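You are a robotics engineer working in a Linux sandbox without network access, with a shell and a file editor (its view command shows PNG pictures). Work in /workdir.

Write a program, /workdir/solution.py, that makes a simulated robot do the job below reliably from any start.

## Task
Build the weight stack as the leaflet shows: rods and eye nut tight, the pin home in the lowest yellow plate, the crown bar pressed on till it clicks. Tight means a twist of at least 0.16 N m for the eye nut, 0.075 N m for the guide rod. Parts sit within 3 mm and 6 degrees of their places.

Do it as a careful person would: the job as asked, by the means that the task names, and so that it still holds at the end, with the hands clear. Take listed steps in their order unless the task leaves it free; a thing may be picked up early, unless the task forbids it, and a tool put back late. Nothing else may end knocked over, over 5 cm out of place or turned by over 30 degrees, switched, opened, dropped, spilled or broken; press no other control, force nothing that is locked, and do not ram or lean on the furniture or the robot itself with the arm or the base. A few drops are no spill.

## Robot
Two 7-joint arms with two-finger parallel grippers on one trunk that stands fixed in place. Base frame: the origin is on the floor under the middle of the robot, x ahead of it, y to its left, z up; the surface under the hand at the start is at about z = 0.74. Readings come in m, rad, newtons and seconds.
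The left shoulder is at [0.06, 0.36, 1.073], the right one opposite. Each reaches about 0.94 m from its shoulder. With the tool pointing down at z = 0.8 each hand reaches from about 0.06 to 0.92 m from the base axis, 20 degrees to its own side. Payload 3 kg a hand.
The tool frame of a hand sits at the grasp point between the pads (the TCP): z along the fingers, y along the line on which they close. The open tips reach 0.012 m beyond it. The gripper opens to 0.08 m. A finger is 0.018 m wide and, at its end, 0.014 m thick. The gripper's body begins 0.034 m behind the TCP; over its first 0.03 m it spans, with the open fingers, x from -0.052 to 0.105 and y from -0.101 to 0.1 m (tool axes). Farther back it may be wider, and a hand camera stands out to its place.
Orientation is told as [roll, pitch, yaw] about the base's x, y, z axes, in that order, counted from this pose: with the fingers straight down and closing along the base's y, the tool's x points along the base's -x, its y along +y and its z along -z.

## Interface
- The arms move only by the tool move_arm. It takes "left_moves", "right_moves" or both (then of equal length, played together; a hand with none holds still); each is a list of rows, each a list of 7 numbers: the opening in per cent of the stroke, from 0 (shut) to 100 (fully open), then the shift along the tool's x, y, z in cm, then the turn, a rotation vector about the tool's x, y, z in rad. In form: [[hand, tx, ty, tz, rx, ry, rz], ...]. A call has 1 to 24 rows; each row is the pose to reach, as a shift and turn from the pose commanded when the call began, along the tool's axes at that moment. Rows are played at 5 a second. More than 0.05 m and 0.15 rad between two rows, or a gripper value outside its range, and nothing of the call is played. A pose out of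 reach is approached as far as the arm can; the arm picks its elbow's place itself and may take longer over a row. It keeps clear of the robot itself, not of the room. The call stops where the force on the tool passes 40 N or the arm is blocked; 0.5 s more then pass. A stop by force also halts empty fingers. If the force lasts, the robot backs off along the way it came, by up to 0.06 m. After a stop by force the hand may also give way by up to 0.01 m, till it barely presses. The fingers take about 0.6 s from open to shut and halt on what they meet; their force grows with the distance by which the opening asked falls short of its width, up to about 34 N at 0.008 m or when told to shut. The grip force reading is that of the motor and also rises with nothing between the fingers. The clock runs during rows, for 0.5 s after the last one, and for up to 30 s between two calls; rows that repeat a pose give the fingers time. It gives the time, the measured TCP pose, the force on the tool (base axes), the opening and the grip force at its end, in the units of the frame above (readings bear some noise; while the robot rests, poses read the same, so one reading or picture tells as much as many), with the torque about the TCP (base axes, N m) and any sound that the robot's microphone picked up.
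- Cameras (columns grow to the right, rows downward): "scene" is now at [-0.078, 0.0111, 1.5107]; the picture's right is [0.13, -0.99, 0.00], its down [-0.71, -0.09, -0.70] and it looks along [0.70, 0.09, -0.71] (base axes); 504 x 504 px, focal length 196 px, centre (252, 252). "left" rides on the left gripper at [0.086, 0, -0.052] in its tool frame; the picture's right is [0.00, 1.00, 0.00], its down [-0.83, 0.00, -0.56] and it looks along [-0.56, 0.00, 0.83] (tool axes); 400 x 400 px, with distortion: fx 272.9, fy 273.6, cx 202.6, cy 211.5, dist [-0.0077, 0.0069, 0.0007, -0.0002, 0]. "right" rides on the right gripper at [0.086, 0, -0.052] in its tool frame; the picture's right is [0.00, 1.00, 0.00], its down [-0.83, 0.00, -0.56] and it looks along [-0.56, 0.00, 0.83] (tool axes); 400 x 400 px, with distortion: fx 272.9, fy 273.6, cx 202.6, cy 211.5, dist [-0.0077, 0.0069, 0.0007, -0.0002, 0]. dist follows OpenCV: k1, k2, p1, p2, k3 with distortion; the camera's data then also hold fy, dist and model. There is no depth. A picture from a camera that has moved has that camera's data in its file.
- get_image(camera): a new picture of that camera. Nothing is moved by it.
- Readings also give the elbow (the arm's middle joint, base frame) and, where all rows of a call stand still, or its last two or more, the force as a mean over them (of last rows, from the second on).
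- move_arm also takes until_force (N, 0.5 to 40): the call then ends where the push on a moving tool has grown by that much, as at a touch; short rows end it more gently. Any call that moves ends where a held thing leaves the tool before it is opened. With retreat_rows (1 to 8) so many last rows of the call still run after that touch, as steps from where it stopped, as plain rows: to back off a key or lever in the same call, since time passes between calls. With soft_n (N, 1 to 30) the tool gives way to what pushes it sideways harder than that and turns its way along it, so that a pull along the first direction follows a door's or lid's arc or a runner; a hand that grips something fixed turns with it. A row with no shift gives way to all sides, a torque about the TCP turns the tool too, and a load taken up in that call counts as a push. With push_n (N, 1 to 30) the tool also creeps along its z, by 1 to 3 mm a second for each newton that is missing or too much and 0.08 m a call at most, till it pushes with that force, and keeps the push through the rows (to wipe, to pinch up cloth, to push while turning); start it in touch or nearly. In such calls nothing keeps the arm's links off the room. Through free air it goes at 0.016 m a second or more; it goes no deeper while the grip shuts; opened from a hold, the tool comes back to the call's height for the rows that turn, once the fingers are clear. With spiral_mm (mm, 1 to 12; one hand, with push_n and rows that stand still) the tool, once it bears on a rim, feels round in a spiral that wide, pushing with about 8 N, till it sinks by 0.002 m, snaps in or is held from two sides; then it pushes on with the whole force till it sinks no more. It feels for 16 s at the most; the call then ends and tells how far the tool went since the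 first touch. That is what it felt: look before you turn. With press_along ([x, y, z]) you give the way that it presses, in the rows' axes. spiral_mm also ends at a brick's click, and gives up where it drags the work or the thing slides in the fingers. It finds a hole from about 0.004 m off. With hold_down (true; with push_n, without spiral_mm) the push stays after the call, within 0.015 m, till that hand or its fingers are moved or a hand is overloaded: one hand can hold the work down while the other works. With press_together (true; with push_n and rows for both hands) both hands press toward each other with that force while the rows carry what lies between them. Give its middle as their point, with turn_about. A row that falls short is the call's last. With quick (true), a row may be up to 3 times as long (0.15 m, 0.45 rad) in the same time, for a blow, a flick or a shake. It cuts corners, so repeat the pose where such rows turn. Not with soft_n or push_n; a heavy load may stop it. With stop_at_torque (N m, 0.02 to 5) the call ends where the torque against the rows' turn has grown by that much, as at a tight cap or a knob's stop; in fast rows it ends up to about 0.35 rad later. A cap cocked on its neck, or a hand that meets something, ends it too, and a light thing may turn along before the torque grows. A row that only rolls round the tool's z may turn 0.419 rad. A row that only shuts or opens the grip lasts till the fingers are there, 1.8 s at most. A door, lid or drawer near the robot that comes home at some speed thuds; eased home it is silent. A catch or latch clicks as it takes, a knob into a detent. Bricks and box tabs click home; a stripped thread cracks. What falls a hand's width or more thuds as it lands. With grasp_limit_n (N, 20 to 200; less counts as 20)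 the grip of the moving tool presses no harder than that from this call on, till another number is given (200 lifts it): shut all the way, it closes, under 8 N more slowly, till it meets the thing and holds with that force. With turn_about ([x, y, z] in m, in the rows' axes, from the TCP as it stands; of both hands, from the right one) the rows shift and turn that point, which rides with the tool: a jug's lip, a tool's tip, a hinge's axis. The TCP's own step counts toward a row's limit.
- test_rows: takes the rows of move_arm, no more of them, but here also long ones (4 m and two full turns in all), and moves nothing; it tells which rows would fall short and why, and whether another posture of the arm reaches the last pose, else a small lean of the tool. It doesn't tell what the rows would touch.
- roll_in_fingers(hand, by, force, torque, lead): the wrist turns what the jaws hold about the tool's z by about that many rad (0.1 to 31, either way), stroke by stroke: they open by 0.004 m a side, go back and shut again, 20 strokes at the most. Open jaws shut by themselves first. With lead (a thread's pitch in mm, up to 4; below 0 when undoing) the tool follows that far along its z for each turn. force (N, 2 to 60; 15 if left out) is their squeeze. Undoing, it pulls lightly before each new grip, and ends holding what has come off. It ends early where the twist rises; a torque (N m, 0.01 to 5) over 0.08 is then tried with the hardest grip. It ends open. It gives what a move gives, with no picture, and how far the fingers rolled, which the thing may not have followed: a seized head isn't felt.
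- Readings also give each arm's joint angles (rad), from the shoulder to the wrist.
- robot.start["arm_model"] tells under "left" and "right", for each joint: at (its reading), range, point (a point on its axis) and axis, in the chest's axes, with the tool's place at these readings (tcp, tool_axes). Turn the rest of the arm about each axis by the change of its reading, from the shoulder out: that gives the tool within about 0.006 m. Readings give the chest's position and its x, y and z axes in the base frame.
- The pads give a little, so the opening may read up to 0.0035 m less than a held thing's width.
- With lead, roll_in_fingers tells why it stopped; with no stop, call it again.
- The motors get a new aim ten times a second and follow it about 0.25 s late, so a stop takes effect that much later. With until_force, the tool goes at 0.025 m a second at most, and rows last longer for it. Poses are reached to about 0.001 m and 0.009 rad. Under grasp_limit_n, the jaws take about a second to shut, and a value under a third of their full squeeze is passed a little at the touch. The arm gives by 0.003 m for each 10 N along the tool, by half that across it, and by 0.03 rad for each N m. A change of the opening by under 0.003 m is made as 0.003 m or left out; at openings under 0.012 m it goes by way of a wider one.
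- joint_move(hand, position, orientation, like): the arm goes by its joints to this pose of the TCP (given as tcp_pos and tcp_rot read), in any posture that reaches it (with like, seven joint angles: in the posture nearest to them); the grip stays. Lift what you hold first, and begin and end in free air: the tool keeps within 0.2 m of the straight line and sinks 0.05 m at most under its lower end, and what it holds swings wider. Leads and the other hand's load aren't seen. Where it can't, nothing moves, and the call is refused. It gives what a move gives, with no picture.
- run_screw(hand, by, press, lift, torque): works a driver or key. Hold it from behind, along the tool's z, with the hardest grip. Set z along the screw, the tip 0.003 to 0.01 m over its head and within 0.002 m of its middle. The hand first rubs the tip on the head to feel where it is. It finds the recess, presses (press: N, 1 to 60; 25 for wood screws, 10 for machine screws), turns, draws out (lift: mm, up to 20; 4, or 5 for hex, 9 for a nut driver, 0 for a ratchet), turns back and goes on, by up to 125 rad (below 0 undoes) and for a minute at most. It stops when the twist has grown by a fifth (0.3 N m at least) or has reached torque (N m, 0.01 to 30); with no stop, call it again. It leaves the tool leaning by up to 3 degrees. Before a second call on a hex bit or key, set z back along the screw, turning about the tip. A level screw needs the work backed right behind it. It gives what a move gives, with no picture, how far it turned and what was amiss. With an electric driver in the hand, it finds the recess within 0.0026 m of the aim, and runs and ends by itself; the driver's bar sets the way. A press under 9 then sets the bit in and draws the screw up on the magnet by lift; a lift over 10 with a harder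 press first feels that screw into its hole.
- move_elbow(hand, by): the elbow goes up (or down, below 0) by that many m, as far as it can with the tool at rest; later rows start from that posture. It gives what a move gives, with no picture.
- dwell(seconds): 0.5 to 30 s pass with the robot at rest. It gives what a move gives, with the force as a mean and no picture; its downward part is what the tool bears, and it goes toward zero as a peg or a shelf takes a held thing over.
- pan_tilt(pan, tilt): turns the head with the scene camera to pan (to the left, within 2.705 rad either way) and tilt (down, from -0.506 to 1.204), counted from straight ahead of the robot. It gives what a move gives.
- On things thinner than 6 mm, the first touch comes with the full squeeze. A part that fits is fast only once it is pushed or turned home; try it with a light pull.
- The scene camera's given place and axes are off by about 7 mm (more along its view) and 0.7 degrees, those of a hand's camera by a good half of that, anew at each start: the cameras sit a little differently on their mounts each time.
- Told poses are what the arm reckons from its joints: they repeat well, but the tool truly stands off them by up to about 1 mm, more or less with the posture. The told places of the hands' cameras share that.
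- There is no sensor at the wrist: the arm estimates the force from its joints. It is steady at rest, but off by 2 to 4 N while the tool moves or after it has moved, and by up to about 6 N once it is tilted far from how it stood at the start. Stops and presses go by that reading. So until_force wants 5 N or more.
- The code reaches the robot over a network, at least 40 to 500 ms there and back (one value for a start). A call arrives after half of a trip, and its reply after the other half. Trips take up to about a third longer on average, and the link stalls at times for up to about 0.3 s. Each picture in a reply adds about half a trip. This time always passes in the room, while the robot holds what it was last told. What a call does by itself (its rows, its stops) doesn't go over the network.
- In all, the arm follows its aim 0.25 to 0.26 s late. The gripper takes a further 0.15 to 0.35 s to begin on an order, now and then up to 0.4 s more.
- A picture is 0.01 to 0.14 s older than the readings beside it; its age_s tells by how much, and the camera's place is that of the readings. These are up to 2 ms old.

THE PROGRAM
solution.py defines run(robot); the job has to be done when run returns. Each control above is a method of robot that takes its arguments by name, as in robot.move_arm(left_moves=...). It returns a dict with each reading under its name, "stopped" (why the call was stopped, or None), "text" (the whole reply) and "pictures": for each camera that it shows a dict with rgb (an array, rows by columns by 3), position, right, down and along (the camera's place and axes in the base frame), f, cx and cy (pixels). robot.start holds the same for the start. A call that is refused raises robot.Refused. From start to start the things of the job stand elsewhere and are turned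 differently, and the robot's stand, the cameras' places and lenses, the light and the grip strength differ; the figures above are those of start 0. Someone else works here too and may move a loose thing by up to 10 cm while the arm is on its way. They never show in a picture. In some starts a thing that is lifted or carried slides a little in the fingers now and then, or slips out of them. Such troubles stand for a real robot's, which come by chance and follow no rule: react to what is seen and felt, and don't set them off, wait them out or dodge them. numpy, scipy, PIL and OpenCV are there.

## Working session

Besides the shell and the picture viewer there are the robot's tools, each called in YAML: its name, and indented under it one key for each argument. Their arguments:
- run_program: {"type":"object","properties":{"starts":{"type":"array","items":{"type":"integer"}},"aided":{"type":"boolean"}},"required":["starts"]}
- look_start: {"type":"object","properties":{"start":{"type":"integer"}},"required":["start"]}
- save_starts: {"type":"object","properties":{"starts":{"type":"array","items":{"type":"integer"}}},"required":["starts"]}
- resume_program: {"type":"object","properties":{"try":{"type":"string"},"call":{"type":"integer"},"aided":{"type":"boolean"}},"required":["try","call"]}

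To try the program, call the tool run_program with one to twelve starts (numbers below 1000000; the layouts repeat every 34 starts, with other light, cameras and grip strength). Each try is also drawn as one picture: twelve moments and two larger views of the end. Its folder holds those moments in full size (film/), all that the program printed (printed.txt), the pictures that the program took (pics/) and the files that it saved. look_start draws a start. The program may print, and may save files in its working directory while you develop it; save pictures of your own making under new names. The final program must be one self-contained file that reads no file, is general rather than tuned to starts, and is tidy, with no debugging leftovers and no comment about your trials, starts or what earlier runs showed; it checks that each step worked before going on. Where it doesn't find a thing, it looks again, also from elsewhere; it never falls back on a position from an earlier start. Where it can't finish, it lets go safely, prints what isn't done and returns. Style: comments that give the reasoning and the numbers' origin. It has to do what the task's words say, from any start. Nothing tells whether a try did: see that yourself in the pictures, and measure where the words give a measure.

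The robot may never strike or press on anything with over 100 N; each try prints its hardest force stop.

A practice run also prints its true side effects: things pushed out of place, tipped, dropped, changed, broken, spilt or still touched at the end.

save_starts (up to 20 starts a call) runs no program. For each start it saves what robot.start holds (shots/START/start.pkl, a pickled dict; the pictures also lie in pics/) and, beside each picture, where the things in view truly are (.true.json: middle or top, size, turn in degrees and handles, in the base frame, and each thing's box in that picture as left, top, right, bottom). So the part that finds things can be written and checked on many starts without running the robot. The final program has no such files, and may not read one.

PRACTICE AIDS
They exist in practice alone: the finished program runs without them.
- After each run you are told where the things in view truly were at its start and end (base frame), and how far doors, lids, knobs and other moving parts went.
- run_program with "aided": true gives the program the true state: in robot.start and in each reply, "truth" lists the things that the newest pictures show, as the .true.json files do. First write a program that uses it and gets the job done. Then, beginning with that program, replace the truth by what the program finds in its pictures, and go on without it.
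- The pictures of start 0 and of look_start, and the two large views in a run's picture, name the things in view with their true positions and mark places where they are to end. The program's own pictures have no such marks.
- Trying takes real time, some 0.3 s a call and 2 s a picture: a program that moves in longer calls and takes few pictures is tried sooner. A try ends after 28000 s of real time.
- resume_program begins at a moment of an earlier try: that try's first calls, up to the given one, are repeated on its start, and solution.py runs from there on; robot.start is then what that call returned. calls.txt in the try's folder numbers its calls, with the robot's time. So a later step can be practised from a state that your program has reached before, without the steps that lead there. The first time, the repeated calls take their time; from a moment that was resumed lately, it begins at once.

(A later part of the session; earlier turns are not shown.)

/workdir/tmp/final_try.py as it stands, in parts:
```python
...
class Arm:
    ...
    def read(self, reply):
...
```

```bash
cd /workdir; cat src/l_steps.py
```

```text
# ----------------------------------------------------------------------------------------------
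# The leaflet's steps
# ----------------------------------------------------------------------------------------------
# The tool's yaw from the rods' line within which the hand's body sinks between the rods.
WINDOW = 0.87
# With the tool leaning back the wrist would be stretched straight. Rolled about the pin, it stays bent.
PIN_ROLL = 0.35


def pin_pose(arm, goal, out):
    """The tool's pose with the held pin so far out of its place."""
    return goal @ shift(x=-out) @ turn(x=PIN_ROLL * arm.sign) @ inv(arm.held)


class Builder(Fitting):
    """Each step has two halves: entering the part, and driving it home. The second can be repeated."""

    free_strokes = 0  # half turns that the nut can still make before it may seat

    def rods_yaw(self, arm):
        """The tool's yaw along the rods' line, the camera on the arm's own side: the wrist's range lies about that."""
        return wrap(yaw_of(self.base.T) + arm.sign * np.pi / 2, np.pi) - arm.sign * np.pi / 2

    def enter_rod(self, arm, goal):
        foot = apply(goal, -(ROD_LENGTH - 0.011) * EZ)  # the mouth of the hole

        def upright(height):
            """The tool's pose with the rod upright and its end so high over the mouth."""
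            P = arm.aim @ arm.held
            return frame(foot + (ROD_LENGTH + height) * EZ, EZ, P[:3, 0]) @ inv(arm.held)

        self.travel(arm, *[pose(foot + 0.025 * EZ - R @ apply(arm.held, -ROD_LENGTH * EZ), R)
                           for R in (rot(a * EZ) @ DOWN for a in (0, 0.5, -0.5))])
        arm.way_out = arm.aim
        arm.check_hold()
        self.regard(arm, [arm.look()])
        arm.settle(upright(0.01), MM)
        self.line_up(arm, [self.base] + self.built("rod"), foot, foot + 0.04 * EZ, 0.22, (1.0, 0.8))
        # Pictures tell the height of the rod's end least well, so that is felt on the plate beside the hole.
        tip = apply(arm.held, -ROD_LENGTH * EZ)
        rim = self.poke(arm, pose(0.011 * unit((self.base.p - foot) * (1, 1, 0))) @ upright(0.008), tip)
        LOG("rim", (rim - 0.008) * 1000)
        self.find_thread(arm, upright(0.011 - rim), tip, 0.003)
        room = arm.q[6] - arm.chain.low[6] if arm is self.left else arm.chain.high[6] - arm.q[6]
        self.start_thread(arm, min(2.6, room - 0.2))
        rod = arm.thing
        arm.release(0.035)
        rod.T = shift(z=0.007) @ goal

    def tighten_rod(self, arm, rod, goal):
        """The rod may have swung in the hand, so it is taken anew with the tool along it."""
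        yaw = yaw_of(arm.T) - np.pi if norm(arm.T[:3, 3] - rod.p) < 0.05 else 0
        self.grasp(arm, rod, tool_pose(rod.p - 0.024 * EZ, yaw), 0.035, 0.06 * EZ)
        arm.thing, rod.T = None, goal
        # 0.13 N m leaves a margin over the task's 0.075. The thread takes six turns, a call about three.
        if not any(arm.roll(31, 0.13) for _ in range(4)):
            raise Trouble("the rod does not come tight")
        arm.jaws(0.035)
        arm.leave()
        self.follow_base()  # each new grip tugs at the rod's top, and that can walk the base plate along

    def thread(self, arm, goal, entry, depth):
        """Set the held part over the rods, `entry` above its place. Returns the tool's pose `depth` lower."""
        thing, rods = arm.thing, self.built("rod")
        spins = np.arange(16) * np.pi / 8 if thing.part is BUFFER else (0, np.pi)
        places = [shift(z=entry) @ goal @ turn(z=a) for a in spins]
        bare, tops = Space(arm, self.around(), arm.opening + 0.014), [Thing("rod", ROD_TOP, t.T) for t in rods]

        def beside(P):
            """Poses of the tool over the rods and to either side, as far as the arm reaches them."""
            poses = (shift(z=z) @ P @ inv(arm.held) @ shift(y=y) for z in (0.055, 0.04)
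                     for y in (0.05, -0.05, 0.04, -0.04, 0.06, -0.06, 0.075, -0.075, 0.02, -0.02, 0))
            return (T for T in poses if arm.chain.postures(T))

        def shown(T):
            """How many edges of the rods' tops the camera sees from T, past the fingers and the part."""
            return sum(len(visible_edges(t.part, t.T, first.moved(T), [s.moved(T) for s in arm.load])) for t in tops)

        def sinks(P):
            return bare.hand(shift(z=-depth) @ P @ inv(arm.held)) >= -0.003

        self.park(self.other(arm))
        # The camera goes to the arm's own side, which leaves the other side to the other hand.
        for P in sorted(places, key=lambda P: -arm.sign * (P @ inv(arm.held))[1, 0]):
            if sinks(P) and self.reach(arm, itertools.islice(beside(P), 2)) is not None:
                break
        else:
            raise Trouble(f"no way to bring the {thing.kind} over the rods")
        arm.play([arm.aim])
        arm.check_hold()
        first, views, hidden = arm.look(), [], []
        self.regard(arm, [first])
        # Two pictures well apart tell the rods' tops in all three directions.
        pairs = [pair for pair in itertools.combinations([(T, shown(T)) for T in beside(P)], 2) if apart(pair[0][0], pair[1][0]) > 0.055]
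        if not sinks(P) or not pairs:
            raise Trouble(f"the {thing.kind} has swung too far in the hand")
        pair = max(pairs, key=lambda pair: (pair[0][1] + 10) * (pair[1][1] + 10))
        LOG("sides", [((inv(P @ inv(arm.held)) @ T)[:3, 3].round(3).tolist(), n) for T, n in pair])
        for T in sorted((T for T, _ in pair), key=lambda T: apart(T, arm.aim)):
            arm.go(T, 0.03, hold=2)
            views.append(arm.look())
            hidden += [s.moved(arm.T) for s in arm.load]
        arm.check_hold()
        self.anchor(views, tops, np.append(goal[:2, 3], rods[0].p[2]), hidden)
        self.regard(arm, views[1:])
        G = P @ inv(arm.held)
        arm.go(shift(z=0.02) @ G, 0.02, hold=0)
        arm.way_out = arm.aim
        arm.settle(G, point=apply(arm.held, -0.131 * EZ * (thing.part is HEAD)))
        return shift(z=-depth) @ G

    def enter_on_rods(self, arm, goal):
        """A plate or buffer goes from 10 mm over the rods' tops to well down their shafts."""
        self.sink(arm, self.thread(arm, goal, self.built("rod")[0].p[2] + 0.010 - goal[2, 3], 0.041))
        arm.thing.entered = True

    def enter_head(self, arm, goal):
        # The stem's end, 131 mm down, enters the stack before the plate meets the rods.
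        self.sink(arm, self.thread(arm, goal, 0.127, 0.067))
        arm.thing.entered = True

    def let_slide(self, arm, thing, goal):
        """A rubber buffer is left to slide down its rod; if it has stuck, it is led down."""
        if not arm.thing:
            return self.hand_down(arm, thing, goal)
        arm.release(0.04)
        thing.T = goal
        arm.leave(shift(z=0.07) @ arm.aim)

    def hand_down(self, arm, thing, goal):
        """The hand from above cannot follow a plate down the rods, so the other takes it by its end."""
        helper, reach = self.other(arm), 0.058
        if thing.part is BUFFER:
            helper, reach = self.left if goal[1, 3] > self.base.p[1] else self.right, 0.008
        if arm.thing:
            thing.T = arm.T @ arm.held
        else:
            self.park(self.other(helper))
        outward, helper.grip = goal[:3, 0] * np.sign(goal[1, 0]) * helper.sign, 0.05
        space = Space(helper, self.around(thing) + [self.other(helper).bare()], helper.grip)
        for lean in (0.26, 0.17, 0.08):
            G = frame(thing.p + reach * outward + 0.004 * EZ, -np.cos(lean) * outward - np.sin(lean) * EZ, EZ)
            if space.hand(G) >= -0.003 and self.reach(helper, [pose(0.07 * outward) @ G]) is not None:
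                break
        else:
            raise Trouble(f"the {helper.side} hand cannot get at the {thing.kind}")
        helper.way_out = helper.aim
        helper.go(G, 0.015)
        helper.jaws(KINDS["buffer"].squeeze * (thing.part is BUFFER))
        LOG("helper grip", helper.opening, helper.squeeze, helper.force)
        if arm.thing:
            arm.release(0.05)
            arm.leave(shift(z=0.08) @ arm.aim)
        # Down to 3 mm over its place, or as far as the table lets the hand go.
        space, q, drop = Space(helper, self.around(thing), 0.05), helper.q, 0
        while drop < thing.p[2] - goal[2, 3] - 0.0045:
            q = helper.chain.inverse(shift(z=-drop - 0.003) @ G, q)
            if q is None or space.clearance(q) < -0.002:
                break
            drop += 0.003
        helper.way_out, thing.T = None, goal
        try:
            helper.feel(shift(z=-drop) @ helper.aim, 14)
            LOG("lowered", helper.T[2, 3] - 0.004 - goal[2, 3], helper.force)
        finally:
            helper.jaws(0.05)
            helper.by(0.07 * outward + 0.02 * EZ, hold=1)
        return helper.look()

    def slide_pin(self, arm, goal):
        """Slide the held pin in as far as the hand's body allows. True if that is all the way; else it is let go."""
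        pin, space = arm.thing, Space(arm, self.around(), 0.034)
        outs = np.arange(0, 0.025, MM)
        out = next((d for d in outs if space.hand(pin_pose(arm, goal, d)) >= -0.002), outs[-1])
        LOG("slide pin", out)
        self.sink(arm, pin_pose(arm, goal, max(out, 0.003)), goal[:3, 0])
        pin.entered = True
        if out > MM:
            arm.release(0.034)
            # Its knob droops by the play in the hole, much less once the tip has reached the far wall.
            pin.T = goal @ shift(x=0.011) @ turn(y=-np.interp(out, (0.012, 0.018), (0.04, 0.13))) @ shift(x=-0.011 - out)
        return out <= MM

    def enter_pin(self, arm, goal):
        self.park(self.other(arm))
        self.travel(arm, pin_pose(arm, goal, 0.065), pin_pose(arm, goal, 0.08))
        arm.way_out = arm.aim
        arm.check_hold()
        arm.settle(pin_pose(arm, goal, 0.05), MM)
        hole = apply(goal, 0.011 * EX)
        self.line_up(arm, self.built("red", "yellow", "green"), hole, apply(goal, -0.012 * EX), 0.22, (1.1, 0.9))
        arm.settle(pin_pose(arm, goal, 0.042), point=apply(arm.held, PIN_TIP * EX))
        self.slide_pin(arm, goal)

    def push_pin(self, arm, pin, goal):
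        """Taken anew and leaning back by 32 degrees, the hand can follow the knob right up to the plate."""
        way = goal[:3, 0]

        def short(T):
            return (goal[:3, 3] - T[:3, 3]) @ way

        for _ in range(4):
            if not arm.thing:
                axis = pin.T[:3, 0]
                pin.T = frame(pin.p, EZ - axis[2] * axis, axis) @ turn(x=PIN_ROLL * arm.sign)
                G = pin.T @ tool_pose((-0.015, 0, 0.005), 0, -0.55 + max(0, axis[2] - 0.07))
                self.grasp(arm, pin, G, 0.034, 0.02 * EZ - 0.05 * way)
                arm.settle(pin_pose(arm, goal, short(pin.T)))
            if not self.slide_pin(arm, goal):
                continue
            for force in (8, 14, 20):
                arm.feel(pose(way * (short(arm.aim @ arm.held) + 0.012)) @ arm.aim, force, 0.002)
                LOG("pin push", ((arm.T @ arm.held)[:3, 3] - goal[:3, 3]) * 1000, arm.force)
                if force > 8 and short(arm.T @ arm.held) < 0.002:
                    break
            arm.release(0.034)
            # If the hand got farther than it should, the knob sat too far back in it, and what
            # stopped the push may have been the hand itself. Then the knob is taken once more.
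            sure, pin.T = short(pin.T) > -0.003, goal
            if sure:
                arm.leave()
                return
        raise Trouble("the hand cannot follow the pin home")

    def enter_nut(self, arm, goal):
        """The thread takes six turns: begun at this angle, the ring comes home inside the window."""
        nut, mouth, rods = arm.thing, goal[:3, 3] + 0.012 * EZ, self.rods_yaw(arm)

        def upright(height, yaw):
            P = frame(goal[:3, 3] + height * EZ, EZ, (tool_pose(mouth, rods + yaw) @ arm.held)[:3, 0])
            return P @ inv(arm.held)

        self.park(self.other(arm))
        self.travel(arm, *[upright(height, arm.sign * np.pi / 2) for height in (0.06, 0.075, 0.09)])
        arm.way_out = arm.aim
        arm.check_hold()
        arm.settle(upright(0.018, arm.sign * np.pi / 2), MM)
        found = self.line_up(arm, self.built("head", "rod"), mouth, mouth, 0.25, (1.25, 1.05), NUT_COLLAR)
        if arm.held[2, 2] > -np.cos(0.13):
            raise Trouble("the nut hangs askew in the hand")
        # On the stud's top the nut is 11 mm above its place.
        self.find_thread(arm, upright(0.014, 0.25), apply(arm.held, -COLLAR * EZ), 0.003)
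        self.start_thread(arm, 0.25 + WINDOW)
        nut.T, self.free_strokes = flat(*apply(found, goal[:3, 3]), rods - WINDOW), 11

    def tighten_nut(self, arm, nut, goal):
        """Half a turn at a time, since the jaws can only hold the ring by its flat sides.

        Over the rods the hand's body lets the pads reach just the ring's top. That runs the nut down,
        but the final twist wants the deeper grip that the window between the rods allows.
        """
        rods, top, stud = self.rods_yaw(arm), self.built("rod")[0].p[2], np.append(nut.p[:2], goal[2, 3])

        def hand(yaw, depth):
            return tool_pose((*stud[:2], top - depth), rods + yaw)

        def swing(start, end, depth, step):
            arm.play([hand(a, depth) for a in np.linspace(start, end, int(abs(end - start) / step) + 2)])

        def hand_yaw():
            return wrap(yaw_of(arm.T) - np.pi - rods)

        def take_ring(yaw, depth):
            arm.way_out = hand(yaw, 0.005)
            arm.jaws(0.016)
            swing(hand_yaw(), yaw, 0.017, 0.4)
            if not arm.feel(hand(yaw, depth), 8, 0.004):
                raise Trouble("the fingers came down on the nut's ring")
            arm.jaws(0)
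            LOG("ring", yaw, arm.opening, arm.force, (arm.T[:3, 3] - goal[:3, 3]) * 1000, arm.q[6])
            if not 0.004 < arm.opening < 0.012:
                raise Trouble("the fingers missed the nut's ring")

        if not arm.thing:
            self.park(*self.arms)
            arm.jaws(0.016)
            self.travel(arm, hand(0, 0.005), hand(0.2, 0.005))
        arm.thing, tight = None, 0
        for _ in range(22):
            yaw = (yaw_of(nut.T) - rods + WINDOW - 0.2) % np.pi - WINDOW + 0.2
            inside = yaw < WINDOW + 0.05
            if not tight:
                take_ring(yaw, 0.040 if inside and not self.free_strokes else 0.0315)
            if self.free_strokes:
                self.free_strokes -= 1
                swing(yaw, -WINDOW, 0.0315, 0.25)
            else:
                # 0.22 N m leaves a margin over the task's 0.16. The pads wind up, so it is asked for twice.
                by = 0.2 if tight else min(1.5, yaw + WINDOW if inside else yaw - WINDOW)
                tight = tight + 1 if arm.roll(by, 0.22) else 0
                LOG("roll", yaw, by, hand_yaw(), tight, arm.opening, arm.T[2, 3] - top)
            nut.T = flat(*stud, rods + hand_yaw())
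            if tight == 2:
                arm.jaws(0.016)
                arm.leave(shift(z=0.07) @ arm.aim)
                return
        raise Trouble("the nut does not come tight")

    def enter_crown(self, arm, goal):
        self.left.clicked = self.right.clicked = False
        # It rests on the spigots' catches 2 mm above its place.
        self.sink(arm, self.thread(arm, goal, 0.015, 0.011))
        arm.thing.entered = True

    def press_crown(self, arm, crown, goal):
        if not arm.thing:
            self.grasp(arm, crown, tool_pose(crown.p + 0.004 * EZ, self.rods_yaw(arm)), 0.05, 0.05 * EZ)
        for force in (8, 15, 22, 28, 34, 34):
            clicked = self.left.clicked or self.right.clicked  # one more push after the click makes sure of both rods
            # The arm gives by half a millimetre for each newton.
            arm.feel(shift(z=goal[2, 3] - 0.022 - (arm.aim @ arm.held)[2, 3]) @ arm.aim, force, 0.0015)
            LOG("crown push", ((arm.T @ arm.held)[:3, 3] - goal[:3, 3]) * 1000, arm.force)
            if clicked:
                break
        else:
            raise Trouble("the crown bar does not click")
        arm.release(0.05)
        crown.T = goal
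        arm.leave(shift(z=0.05) @ arm.aim)

    def lose(self, thing):
        thing.lost, thing.entered = thing.p, False
        if thing.part in (ROD, HEAD):  # it may have dropped back into its fixture
            thing.T = thing.resting

    def clear_hands(self):
        """Get the hands out of tight places, letting go of what is in its hole or is not held well."""
        def let_go(arm):
            thing = arm.thing
            if thing and not thing.entered and thing is not self.other(arm).thing:
                thing.T, arm.thing = arm.T @ arm.held, None
                self.lose(thing)
            arm.release(min(STROKE, arm.opening + 0.012))

        for arm in self.arms:
            arm.play([arm.aim])
            if not arm.thing and arm.squeeze > 2 or arm.thing and (arm.thing.entered or not arm.holds()):
                let_go(arm)
        if self.left.thing and self.left.thing is self.right.thing:
            let_go(self.right if self.left.holds_upright() else self.left)
        for arm in sorted(self.arms, key=lambda arm: arm.thing is not None):
            if not arm.leave(until_force=15):
                let_go(arm)
                arm.leave()

    def recover(self, kind=None, thing=None, place=HERE, thorough=False):
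        """After trouble: empty the hands, and find again what they have lost or, if it goes on, everything."""
        self.clear_hands()
        goal = self.base.T @ place
        # What slipped over its place may well have gone in.
        if thing and thing.lost is not None and norm((thing.lost - goal[:3, 3])[:2]) < 0.03:
            thing.lost, thing.entered, thing.T = None, True, goal
        for arm in self.arms:
            if arm.thing and not (arm.thing.kind == kind and arm.thing.part in (ROD, HEAD) and arm.holds_upright()):
                self.put_aside(arm)
        self.park(*self.arms)
        for lost in [t for t in self.things if t.lost is not None]:
            self.seek(lost)
        if thorough and not any(arm.thing for arm in self.arms):
            for standing in [t for t in self.loose() if t.standing]:
                self.seek(standing)
            self.resurvey()
        for fallen in self.lying():
            if fallen.kind != kind and fallen.askew and norm(fallen.p - self.base.p) < 0.2 and fallen in self.things:
                self.shift_part(fallen)

    def step(self, kind, place, enter, drive, thing=None):
        """Build in a part of this kind, or go on with the given one."""
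        troubled = thing is not None
        for attempt in range(12):
            try:
                if troubled:
                    self.recover(kind, thing, place, attempt % 4 == 3)
                if self.drifted or troubled:
                    self.drifted = False
                    self.follow_base()
                goal = self.base.T @ place
                if troubled and thing and thing.entered:
                    if self.sits(thing, goal) and drive in (self.hand_down, self.let_slide):
                        break
                    if not thing.entered:
                        self.lose(thing)
                        self.seek(thing)
                if thing and thing.entered:
                    arm = self.free_arms(goal[:3, 3])[0]
                else:
                    arm = self.fetch(kind, goal)
                    thing = arm.thing
                    if thing.part in (ROD, HEAD, NUT) and not arm.holds_upright():
                        arm = self.pass_over(arm)
                    enter(arm, goal)
                view = drive(arm, thing, goal)
                if self.sits(thing, self.base.T @ place, view):
                    break
                thing.entered = True
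                raise Trouble("it is not seen at its place")
            except Trouble as trouble:
                LOG("TROUBLE", kind, trouble)
                print(f"{kind}: {trouble}; trying again")
                troubled = True
        else:
            raise Hopeless(f"the {kind} could not be put in its place")
        thing.built = True

    def keep_pin_home(self):
        """Nothing holds the pin in its hole, so it is looked at again in each later picture of the stack."""
        goal = self.base.T @ PIN_PLACE
        for pin in self.built("pin"):
            pin.built = False
            try:
                pin.built = self.sits(pin, goal, self.latest)
            except Trouble as trouble:
                print(f"looking at the pin: {trouble}")
            if not pin.built:
                print("the pin is not seen home any more")
                pin.entered = True
                self.step("pin", PIN_PLACE, self.enter_pin, self.push_pin, pin)

    def plan(self):
        steps = [("rod", T, self.enter_rod, self.tighten_rod) for T in ROD_PLACES]
        steps += [("buffer", T, self.enter_on_rods, self.let_slide) for T in LOW_BUFFERS]
        steps += [(colour, T, self.enter_on_rods, self.hand_down) for colour, T in zip(COLOURS, PLATE_PLACES)]
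        steps += [("head", HEAD_PLACE, self.enter_head, self.hand_down), ("pin", PIN_PLACE, self.enter_pin, self.push_pin),
                  ("nut", NUT_PLACE, self.enter_nut, self.tighten_nut)]
        steps += [("buffer", T, self.enter_on_rods, self.let_slide) for T in HIGH_BUFFERS]
        return steps + [("crown", CROWN_PLACE, self.enter_crown, self.press_crown)]

    def prepare(self):
        for troubled in range(6):
            try:
                if troubled:
                    self.recover()
                return self.clear_site()
            except Trouble as trouble:
                LOG("TROUBLE", trouble)
                print(f"clearing the site: {trouble}; trying again")

    def rack_rod(self, arm):
        """Put an upright rod back into the free hole of its holder."""
        holes = [self.all("holder")[0].T @ T for T in RACKED]
        hole = max(holes, key=lambda T: min((norm(t.p - T[:3, 3]) for t in self.loose("rod")), default=0))
        if norm(hole[:3, 3] - arm.thing.resting[:3, 3]) < 0.01:  # measured from nearer
            hole = arm.thing.resting
        G = frame(hole[:3, 3], EZ, (arm.aim @ arm.held)[:3, 0]) @ inv(arm.held)
        arm.way_out = self.travel(arm, shift(z=0.07) @ G)
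        self.sink(arm, shift(z=0.002) @ G)
        arm.release(0.035)
        arm.leave()

    def wind_up(self):
        """Leave nothing in the hands, and the hands clear of everything."""
        for _ in range(3):
            try:
                self.clear_hands()
                for arm in (arm for arm in self.arms if arm.thing):
                    self.rack_rod(arm) if arm.thing.part is ROD and arm.holds_upright() else self.put_aside(arm)
                return self.park(*self.arms)
            except Trouble as trouble:
                print(f"clearing the hands: {trouble}")


def run(robot):
    builder = Builder(robot)
    try:
        builder.survey()
        builder.prepare()
        for step in builder.plan():
            builder.step(*step)
            builder.keep_pin_home()
    except Exception as reason:  # whatever has gone wrong, the hands are to be emptied
        print(f"Giving up: {reason}.")
    builder.wind_up()
    undone = [f"{n} x {k.name}" for k in KINDS.values() if (n := k.count - len(builder.built(k.name)))]
    print("Not built in: " + ", ".join(undone) if undone else "The weight stack is built.")
```

```bash
cd /workdir; grep -h RESULT tmp/tw/*_2.txt; grep -l HIT tmp/tw/*_2.txt; cat final.py; cat mk.sh; cat tw.sh
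```

```text
RESULT 38_21 seed 2: FAIL step 14 Hopeless('no head can be reached') cpu 50 {'calls': 655, 'looks': 175, 'rows': 6344}
RESULT 38_30 seed 2: FAIL step 15 Hopeless('the pin could not be put in its place') cpu 58 {'calls': 1103, 'looks': 205, 'rows': 8587}
"""src/*.py without the LOG statements -> solution.py (or the given file)"""
import ast,glob,sys,re
src='\n\n'.join(open(f).read().strip('\n')+'\n' for f in sorted(glob.glob('/workdir/src/*.py')))
drop=set()
for n in ast.walk(ast.parse(src)):
    if isinstance(n,ast.Expr) and isinstance(n.value,ast.Call) and getattr(n.value.func,'id','')=='LOG': drop|=set(range(n.lineno,n.end_lineno+1))
out='\n'.join(l for i,l in enumerate(src.split('\n'),1) if i not in drop)
tree=ast.parse(out); assert 'LOG' not in out
for f in ast.walk(tree):
    if isinstance(f,ast.FunctionDef):
        names=[n for n in ast.walk(f) if isinstance(n,ast.Name)]
        un={n.id for n in names if isinstance(n.ctx,ast.Store)}|{a.arg for a in f.args.args}
        un-={n.id for n in names if isinstance(n.ctx,ast.Load)}|{'_','self'}
        if un: print('unused in',f.name,un)
words=re.findall(r'\w+',out)
for n in ast.walk(tree):
    ids=[n.name] if isinstance(n,(ast.FunctionDef,ast.ClassDef)) else [n.attr] if isinstance(n,ast.Attribute) and isinstance(n.ctx,ast.Store) else [n.id] if isinstance(n,ast.Name) and n.id.isupper() else [a.asname or a.name for a in n.names] if isinstance(n,(ast.Import,ast.ImportFrom)) else []
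    for i in ids:
        if words.count(i)<2 and i not in('run',): print('once only:',i)
print('lines',out.count('\n'),'longest',max(map(len,out.split('\n'))),'over 120:',sum(len(l)>120 for l in out.split('\n')))
open(sys.argv[1] if len(sys.argv)>1 else '/workdir/solution.py','w').write(out)
#!/bin/bash
# ./mk.sh [run checkpoint [stop]]  -> dev solution.py
cd /workdir; R=None
if [ -n "$1" ] && [ "$1" != "-" ]; then F=$(ls -d /workdir/runs/$1*/ck$(printf %02d $2).pkl); R="'$F'"; python3 -c "import pickle;d=pickle.load(open('$F','rb'));print('try','$F'.split('/')[3],'call',d['call'],'step',d['step'])"; fi
(cat src/*.py dbg.py; echo "RESUME=$R"; echo "STOP=${3:-99}"; cat extra.py 2>/dev/null) > solution.py; python3 -m py_compile solution.py
#!/bin/bash
# tw.sh SEED SLIP worlds... -> tmp/tw/WORLD_SEED.txt
export OMP_NUM_THREADS=1 OPENBLAS_NUM_THREADS=1; cd /workdir; mkdir -p tmp/tw; S=$1; P=$2; shift; shift
printf '%s\n' "$@" | xargs -P ${J:-2} -I{} sh -c "timeout 1500 nice python3 twin.py {} $S $P > tmp/tw/{}_$S.txt 2>&1"
```

```bash
cd /workdir; cat twin.py; cat dbg.py
```

```text
"""python3 twin.py WORLD SEED SLIP -> plans a whole build without the robot"""
import sys,traceback
exec(open('/workdir/dev.py').read())
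world,seed,SLIP=sys.argv[1],int(sys.argv[2]),float(sys.argv[3]); VERB=len(sys.argv)>4
import os; BIG=float(os.environ.get('BIG',SLIP))
rng=np.random.default_rng(seed); EV=[]
def LOG(*a):
    s=' '.join(np.array2string(x,precision=3,suppress_small=True) if isinstance(x,np.ndarray) else f'{x:.3f}' if isinstance(x,float) else str(x) for x in a)
    if a[0] in('TROUBLE','put aside','drag','SLIP','HIT','back off','void','pass','slide pin','topple','resurvey') or VERB: sys.stdout.write(f'  [{time.process_time():.0f}] {s[:200]}\n'); sys.stdout.flush()
def print(*a): pass
K0=-1
def make(world):
    if not world.startswith('w'):
        n,s,*k=map(int,world.split('_')); global K0; K0=(k or [1])[0]-2; return ck(R(n,s),K0+2)
    s=int(world[1:]); b=ck(R(37,11),1); W,tb=pickle.load(open(f'/workdir/tmp/w{s}.pkl','rb'))
    b.things=load_things([(k,T,False,so if k in('clutter','wall') else None) for k,T,so in W]); b.base=b.all('base')[0]
    b.kit=(tb[0]+.02,tb[1]-.06,b.all('stand')[0].p[1]-.13,tb[3]-.02); return b
b=make(world); POOL=[]; N=dict(calls=0,looks=0)
for a in b.arms: a.q=a.home_posture; a.T=a.aim=a.home; a.opening=a.grip=.08; a.squeeze=0; a.doom=None; a.text=''
def drop(arm):
    t=arm.thing; k=KINDS[t.kind]; p=apply(arm.T@arm.held,t.skin[:,:3].mean(0)); others=b.around()+POOL
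    for i in range(400):
        if t.part is NUT: rest=NUT_RESTS[int(rng.random()<.85)]
        elif t.part is ROD: rest=shift(z=.006)@turn(y=np.pi/2)@shift(z=.12)
        elif t.part is HEAD: rest=shift(z=.0186)@turn(x=1.475)@turn(z=np.pi*rng.integers(2))
        elif t.part in(PLATE,CROWN,BUFFER) and rng.random()<.15+.2*(t.part is BUFFER): rest=shift(z=k.width/2)@turn(x=np.pi/2)
        else: rest=shift(z=k.height)
        xy=p[:2]+rng.normal(0,.02+i*.001+.05*(t.part in(ROD,HEAD)),2)
        T=flat(*xy,TABLE,rng.uniform(-np.pi,np.pi))@rest; P=t.at(T).points()
        if xy[0]<b.kit[0]+.04 or xy[0]>min(b.kit[1],b.base.p[0]+.2) or not b.kit[2]<xy[1]<b.kit[3]-.03: continue
        if all((s.distance(P[:,:3])-P[:,3]).min()>.001 for o in others for s in o.solids()): break
    t.true=T; LOG('SLIP',t.kind,T[:3,3],yaw_of(T),T[2,2])
def play(s,poses,**o):
    N['calls']+=1+len(poses)//24; N['rows']=N.get('rows',0)+len(poses); s.text=''
    if s.grip>s.opening or s.squeeze==0: s.opening=s.grip; s.squeeze=0
    check=len(poses)>5 and not o
    if check: sp=Space(s,b.around()+[b.other(s)]+POOL,s.opening,[])
    for i,T in enumerate(poses):
        assert norm(T[:3,3]-s.aim[:3,3])<.0501 and norm(rotvec(inv(s.aim)@T))<.42,'row too long'
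        q=s.chain.inverse(T,s.q)
        if q is None:
            globals().update(STRETCHED=.47,JOINT_MARGIN=.03); q=s.chain.inverse(T,s.q); globals().update(STRETCHED=.56,JOINT_MARGIN=.08)
        if q is None: s.text='out of reach'; raise Trouble(f'{s.side} IK '+str(T[:3,3].round(3))+str(s.q.round(2))+' in '+'<'.join(f.name for f in traceback.extract_stack()[-2:-6:-1]))
        s.q=q; s.T=s.aim=T
        if check and (c:=sp.clearance(q))<-.009: LOG('HIT',s.side,c,T[:3,3],'<'.join(f.name for f in traceback.extract_stack()[-2:-7:-1])); check=False
        if s.doom is not None and s.thing:
            s.doom-=1
            if s.doom<0: s.doom=None; drop(s); s.opening=0.; s.text='left the tool'; raise Trouble('left the tool')
    if 'until_force' in o and (traceback.extract_stack()[-4].name=='start_thread' or traceback.extract_stack()[-4].name=='drag' and o['until_force']==5): return False
    return True
Arm.play=play
def take(s,t,squeeze=0.):
    s.grip=squeeze; s.thing,s.held=t,inv(s.T)@t.T; s.held[1,3]=0; up=s.holds_upright(); s.squeeze=20
    s.opening={'head':.036 if up else .012,'nut':.006 if up else .0205}.get(t.kind,KINDS[t.kind].width)-.001
    s.doom=int(rng.integers(3,14)) if traceback.extract_stack()[-2].name=='pick' and rng.random()<(BIG if t.part in(ROD,HEAD) and t.standing else SLIP) else None
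Arm.take=take
_jaws=Arm.jaws
def jaws(s,o):
    _jaws(s,o)
    if o==0 and traceback.extract_stack()[-2].name=='take_ring': s.opening=.0055; s.squeeze=20
Arm.jaws=jaws
def roll(s,by,torque):
    s.squeeze=0; s.grip=s.opening=.014
    if by>5: return True
    N['rolled']=N.get('rolled',0)+by; s.play(ramp(s.aim,s.aim@turn(z=by),.01,.3)); return N['rolled']>1.6
Arm.roll=roll
V0=rview(R(38,0),50)
def look(s):
    N['looks']+=1; v=V0.moved(s.T); v.opening=s.opening; return v
Arm.look=look
def swing(s): s.q=s.home_posture
Arm.swing_home=swing
def close_fit(part,T,*a,**k): return Fit(T,1.)
B=Builder
B.confirm=lambda s,t,v:True; B.regard=lambda s,*a,**k:None; B.anchor=lambda s,*a,**k:HERE
B.locate=lambda s,t,g,v: None if getattr(t,'true',None) is not None else g
def poke(s,arm,G,tip):
    arm.go(G); d=.008 if traceback.extract_stack()[-2].name=='enter_rod' else .0065; arm.by(-d*EZ,until_force=5); return d
B.poke=poke
def pc(s,arm,c,g): arm.clicked=True; return _pc(s,arm,c,g)
_pc=B.press_crown; B.press_crown=pc
_seek=B.seek
def seek(s,t):
    if t.standing and getattr(t,'true',None) is None: return _seek(s,t)
    T=getattr(t,'true',None); u=Thing(t.kind,t.part,t.T if T is None else T); POOL.append(u); _seek(s,t)
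B.seek=seek
def still(s,t): s.look_round(t.p-.04*EZ,.24,2); return getattr(t,'true',None) is None
B.still_stands=still
def restock(s,views,area,kinds):
    if len(views)<2: LOG('HIT','too few views',len(views))
    new=POOL[:]; s.things+=new; POOL.clear()
    for t in new:
        if t.part is ROD:
            for e in(0,-ROD_LENGTH): LOG('stud views',len(s.look_round(apply(t.T,e*EZ),.14,2)))
B.restock=restock
B.resurvey=lambda s,a=0: LOG('resurvey')
def fb(s):
    n=len(s.look_round(s.base.p,.28,2,[t for t in s.things if t.entered])); s.park(*s.arms)
    if n<2: LOG('HIT','follow_base views',n)
B.follow_base=fb
_drag=B.drag
def drag(s,t,press,path): t.true=path[-1][1]; _drag(s,t,press,path); t.true=None
B.drag=drag
_top=B.topple
def topple(s,t):
    t.true=flat(*t.p[:2],TABLE+KINDS[t.kind].height,yaw_of(t.T)); r=_top(s,t); LOG('topple',r); t.true=None; return r
B.topple=topple
_po=B.pass_over
def po(s,arm): LOG('pass',arm.side,arm.thing.kind); return _po(s,arm)
B.pass_over=po
sys.stdout.write(f'== {world} seed {seed} missing {[k.name for k in KINDS.values() if len(b.all(k.name))<k.count]}\n')
k=-1
try:
    if K0<0: b.prepare()
    for k,st in enumerate(b.plan()):
        if k<K0: continue
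        LOG('step',k,st[0]); b.step(*st); b.keep_pin_home()
    b.wind_up(); res='OK'
except Exception as e:
    res=f'FAIL step {k} {e!r}'
    if not isinstance(e,Hopeless): traceback.print_exc()
    pickle.dump(dict(things=dump_things(b.things),kit=b.kit),open(f'/workdir/tmp/fail_{world}_{seed}.pkl','wb'))
sys.stdout.write(f'RESULT {world} seed {seed}: {res} cpu {time.process_time():.0f} {N}\n')

import pickle, time, traceback, glob, os
np.set_printoptions(precision=4,suppress=True,linewidth=250)
class Counting:
    def __init__(s,r): s.r=r; s.n=0; s.t=0; s.last_move=0; s.start=r.start; s.Refused=r.Refused; s.truth=None
    def __getattr__(s,k):
        f=getattr(s.r,k)
        def g(**kw):
            s.n+=1; out=f(**kw); s.t=out.get('t',s.t)
            if k!='get_image': s.last_move=s.n
            t=out['text']
            if out.get('stopped') or k=='roll_in_fingers' or any(w in t for w in('out of reach','leant','blocked','heard','went since')):
                ex=[l for l in t.split('\n') if not l.startswith(('left_','right_','chest','head','t:')) and 'joints allow' not in l]
                LOG('   !!',k,' | '.join(ex).replace("the force on the tool changed by as much as was asked; the commanded pose now lies on the row's line, as far along as the tool got",'touch')[:330])
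            if 'passed its limit' in t and RESUME: raise KeyError('force stop')
            return out
        return g
ROBOT=None; LOGF=None
def LOG(*a):
    global LOGF
    if ROBOT is None: return print(*a)
    if LOGF is None: LOGF=open('log.txt','a')
    f=lambda x: np.array2string(np.asarray(x),precision=4 if np.abs(x).max()<.3 else 3 if np.abs(x).max()<1.5 else 1,suppress_small=True) if isinstance(x,np.ndarray) and x.size else f'{x:.4g}' if isinstance(x,float) else str(x)
    LOGF.write(f'[{ROBOT.n} {ROBOT.t:.0f}s v{NV[0]-1}] '+' '.join(map(f,a))+'\n'); LOGF.flush()
NV=[0]
_look=Arm.look
def _dlook(s):
    v=_look(s); d={k:x for k,x in v.__dict__.items() if k in('told','cam','tool','opening','f','c','dist','size','wood')}
    d|={'side':s.side,'T':s.T,'rgb':v.rgb,'classes':None,'held':s.held if s.thing else None,'kind':s.thing and s.thing.kind}
    pickle.dump(d,open(f'v{NV[0]:03d}.pkl','wb')); NV[0]+=1; return v
Arm.look=_dlook
PARTS=dict(base=BASE,head=HEAD,stand=STAND,holder=HOLDER,rod=ROD)|{k:v.part for k,v in KINDS.items()}
def dump_things(things): return [(t.kind,t.T,t.built,[(s.T,s.half,s.round) for s in t.part.solids] if t.kind in('clutter','wall') else None) for t in things]
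def load_things(L):
    out=[]
    for k,T,b,so in L:
        t=Thing(k,Clutter([Solid(*x) for x in so]) if so else PARTS[k],T); t.built=t.entered=b; out.append(t)
    return out
def checkpoint(b,k):
    for a in b.arms: a.play([a.aim])
    d=dict(step=k,call=ROBOT.n,things=dump_things(b.things),kit=b.kit,start=START,arms=[dict(fix=a.fix,bias=a.bias,wood=a.wood,grip=a.grip,aim=a.aim) for a in b.arms])
    pickle.dump(d,open(f'ck{k+2:02d}.pkl','wb')); LOG('=== checkpoint',k+2,'call',ROBOT.n,'cpu %.0f'%time.process_time(),'q3',b.left.q[2],b.right.q[2])
def restore(robot,path):
    global START
    d=pickle.load(open(path,'rb')); START=d['start']; now=robot.start
    robot.start=dict(START)|{k:v for k,v in now.items() if k!='arm_model'}
    b=Builder(robot); robot.n=d['call']
    b.things=load_things(d['things']); b.base=b.all('base')[0]; b.kit=d['kit']
    for a,x in zip(b.arms,d['arms']): a.__dict__.update(x); a.read(now)
    return b,d['step']
def run(robot):
    global ROBOT,START
    ROBOT=Counting(robot)
    try:
        if RESUME: b,k0=restore(ROBOT,RESUME)
        else:
            START={k:v for k,v in robot.start.items() if k not in('pictures','truth')}
            b=Builder(ROBOT); b.survey(); k0=-1
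            LOG('found',[(t.kind,*map(float,t.p[:2].round(3))) for t in b.things],'missing',[k.name for k in KINDS.values() if len(b.all(k.name))<k.count],'bias',b.left.bias*1000)
            checkpoint(b,-1)
        if 'exp' in globals():
            for a in b.arms: a.aim=a.T; a.grip=a.opening
            k0=exp(b)
        if k0<0: b.prepare(); k0=0; checkpoint(b,0)
        for k,s in enumerate(b.plan()):
            if k>=k0 and k<STOP: LOG('--- step',k,s[0]); b.step(*s); b.keep_pin_home(); checkpoint(b,k+1)
        b.wind_up(); print('done',ROBOT.n,'calls',ROBOT.t,'s')
    except Exception as e:
        LOG(traceback.format_exc()); print('FAILED',repr(e)[:200])
        if isinstance(e,Hopeless): b.wind_up()
```

```bash
cd /workdir; tail -30 tmp/tw/38_30_2.txt; tail -30 tmp/tw/38_21_2.txt
```

```text
  [55] slide pin 0.000
  [55] TROUBLE pin the hand cannot follow the pin home
  [55] resurvey
  [56] slide pin 0.000
  [56] slide pin 0.000
  [56] slide pin 0.000
  [56] slide pin 0.000
  [56] TROUBLE pin the hand cannot follow the pin home
  [56] slide pin 0.000
  [56] slide pin 0.000
  [56] slide pin 0.000
  [56] slide pin 0.000
  [56] TROUBLE pin the hand cannot follow the pin home
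  [57] slide pin 0.000
  [57] slide pin 0.000
  [57] slide pin 0.000
  [57] slide pin 0.000
  [57] TROUBLE pin the hand cannot follow the pin home
  [58] slide pin 0.000
  [58] slide pin 0.000
  [58] slide pin 0.000
  [58] slide pin 0.000
  [58] TROUBLE pin the hand cannot follow the pin home
  [58] resurvey
  [58] slide pin 0.000
  [58] slide pin 0.000
  [58] slide pin 0.000
  [58] slide pin 0.000
  [58] TROUBLE pin the hand cannot follow the pin home
RESULT 38_30 seed 2: FAIL step 15 Hopeless('the pin could not be put in its place') cpu 58 {'calls': 1103, 'looks': 205, 'rows': 8587}
== 38_21 seed 2 missing []
  [1] put aside red [0.538 0.15  0.746] 0.785 0.000 True
  [1] put aside pin [0.488 0.05  0.75 ] -0.000 0.000 True
  [3] put aside nut [ 0.538 -0.175  0.751] 0.000 0.000 True
  [4] drag crown left [0.853 0.002 0.746] [ 0.808 -0.013  0.746] 0.000 [ 0.515 -0.232 -0.825]
  [5] put aside crown [ 0.463 -0.2    0.746] 1.571 0.000 True
  [6] SLIP rod [0.765 0.131 0.746] -1.414 0.000
  [6] TROUBLE rod left the tool
  [8] pass left rod
  [10] SLIP rod [0.794 0.115 0.746] -0.072 0.000
  [10] TROUBLE rod left the tool
  [12] put aside rod [0.674 0.164 0.746] -2.356 0.000 True
  [13] pass left rod
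  [25] put aside head [ 0.538 -0.35   0.802] 1.571 0.000 True
  [27] drag red right [ 0.886 -0.35   0.746] [ 0.886 -0.32   0.746] 0.000 [ 0.261 -0.138 -0.955]
  [30] put aside yellow [ 0.463 -0.425  0.746] -1.571 0.000 True
  [30] SLIP yellow [ 0.538 -0.407  0.746] -0.694 1.000
  [30] TROUBLE yellow left the tool
  [32] drag yellow left [0.888 0.357 0.746] [0.858 0.462 0.746] 0.000 [ 0.296 -0.001 -0.955]
  [39] drag yellow right [ 0.538 -0.407  0.746] [ 0.501 -0.394  0.746] 0.080 [ 0.593 -0.404 -0.697]
  [42] put aside yellow [ 0.463 -0.425  0.746] 1.571 0.000 True
  [42] SLIP yellow [ 0.455 -0.437  0.758] -1.242 0.000
  [42] TROUBLE yellow left the tool
  [43] topple True
  [48] SLIP head [ 0.617 -0.385  0.759] -0.607 0.096
  [48] TROUBLE head left the tool
  [49] resurvey
  [50] resurvey
RESULT 38_21 seed 2: FAIL step 14 Hopeless('no head can be reached') cpu 50 {'calls': 655, 'looks': 175, 'rows': 6344}
```

```bash
cd /workdir; ps aux | grep -E "xargs|tw.sh" | head -3; ls tmp/tw/*_1.txt | sed 's/.*\///; s/_1.txt//' | tr '\n' ' ' > tmp/worlds.txt; cat tmp/worlds.txt; echo; ls runs | tail -30
pkill xargs; pkill -f twin.py
python3 - <<'E'
s=open('twin.py').read()
s=s.replace("    if s.grip>s.opening or s.squeeze==0:","    if 'until_force' in o and traceback.extract_stack()[-4].name=='push_pin': return False\n    if s.grip>s.opening or s.squeeze==0:")
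open('twin.py','w').write(s)
E
```

```text
agent    13611  0.0  0.1   5260  4188 ?        S    17:52   0:00 /bin/bash ./tw.sh 2 .08 38_21 38_30 37_20 38_6 38_0 38_2 38_4 38_7 38_8 38_10 38_13 38_22 38_31 37_11 37_14 37_15 37_16 37_18 37_19 37_23 37_25 37_26 37_27 37_28 39_1 39_3 39_5 39_9 39_12 39_17 39_24 39_29 39_32 39_33
agent    13618  0.0  0.0   3660  2400 ?        S    17:52   0:00 xargs -P 2 -I{} sh -c timeout 1500 nice python3 twin.py {} 2 .08 > tmp/tw/{}_2.txt 2>&1
agent    13860  0.0  0.0   4324  2628 ?        S    17:53   0:00 grep -E xargs|tw.sh
24_1 37_11 37_14 37_15 37_16 37_18 37_19 37_20 37_23 37_25 37_26 37_27 37_28 38_0 38_10 38_13 38_21 38_22 38_2 38_30 38_31 38_4 38_6 38_7 38_8 w12 w17 w24 w32 w3 w5 w9 
037_start20
037_start23
037_start25
037_start26
037_start27
037_start28
038_start0
038_start10
038_start13
038_start2
038_start21
038_start22
038_start30
038_start31
038_start4
038_start6
038_start7
038_start8
039_start1
039_start11
039_start12
039_start14
039_start17
039_start24
039_start29
039_start3
039_start32
039_start33
039_start5
039_start9
```

```bash
cd /workdir; rm -f tmp/tw/*_2.txt; (BIG=.8 J=1 nohup ./tw.sh 2 .08 38_21 38_30 37_20 38_6 38_0 38_2 38_4 38_7 38_8 38_10 38_13 38_22 38_31 37_11 37_14 37_15 37_16 37_18 37_19 37_23 37_25 37_26 37_27 37_28 39_1 39_3 39_5 39_9 39_12 39_17 39_24 39_29 39_32 39_33 >/dev/null 2>&1 &); ls extra.py; ./mk.sh; tail -3 solution.py
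```

```text
        if isinstance(e,Hopeless): b.wind_up()
RESUME=None
STOP=99
ls: cannot access 'extra.py': No such file or directory
```

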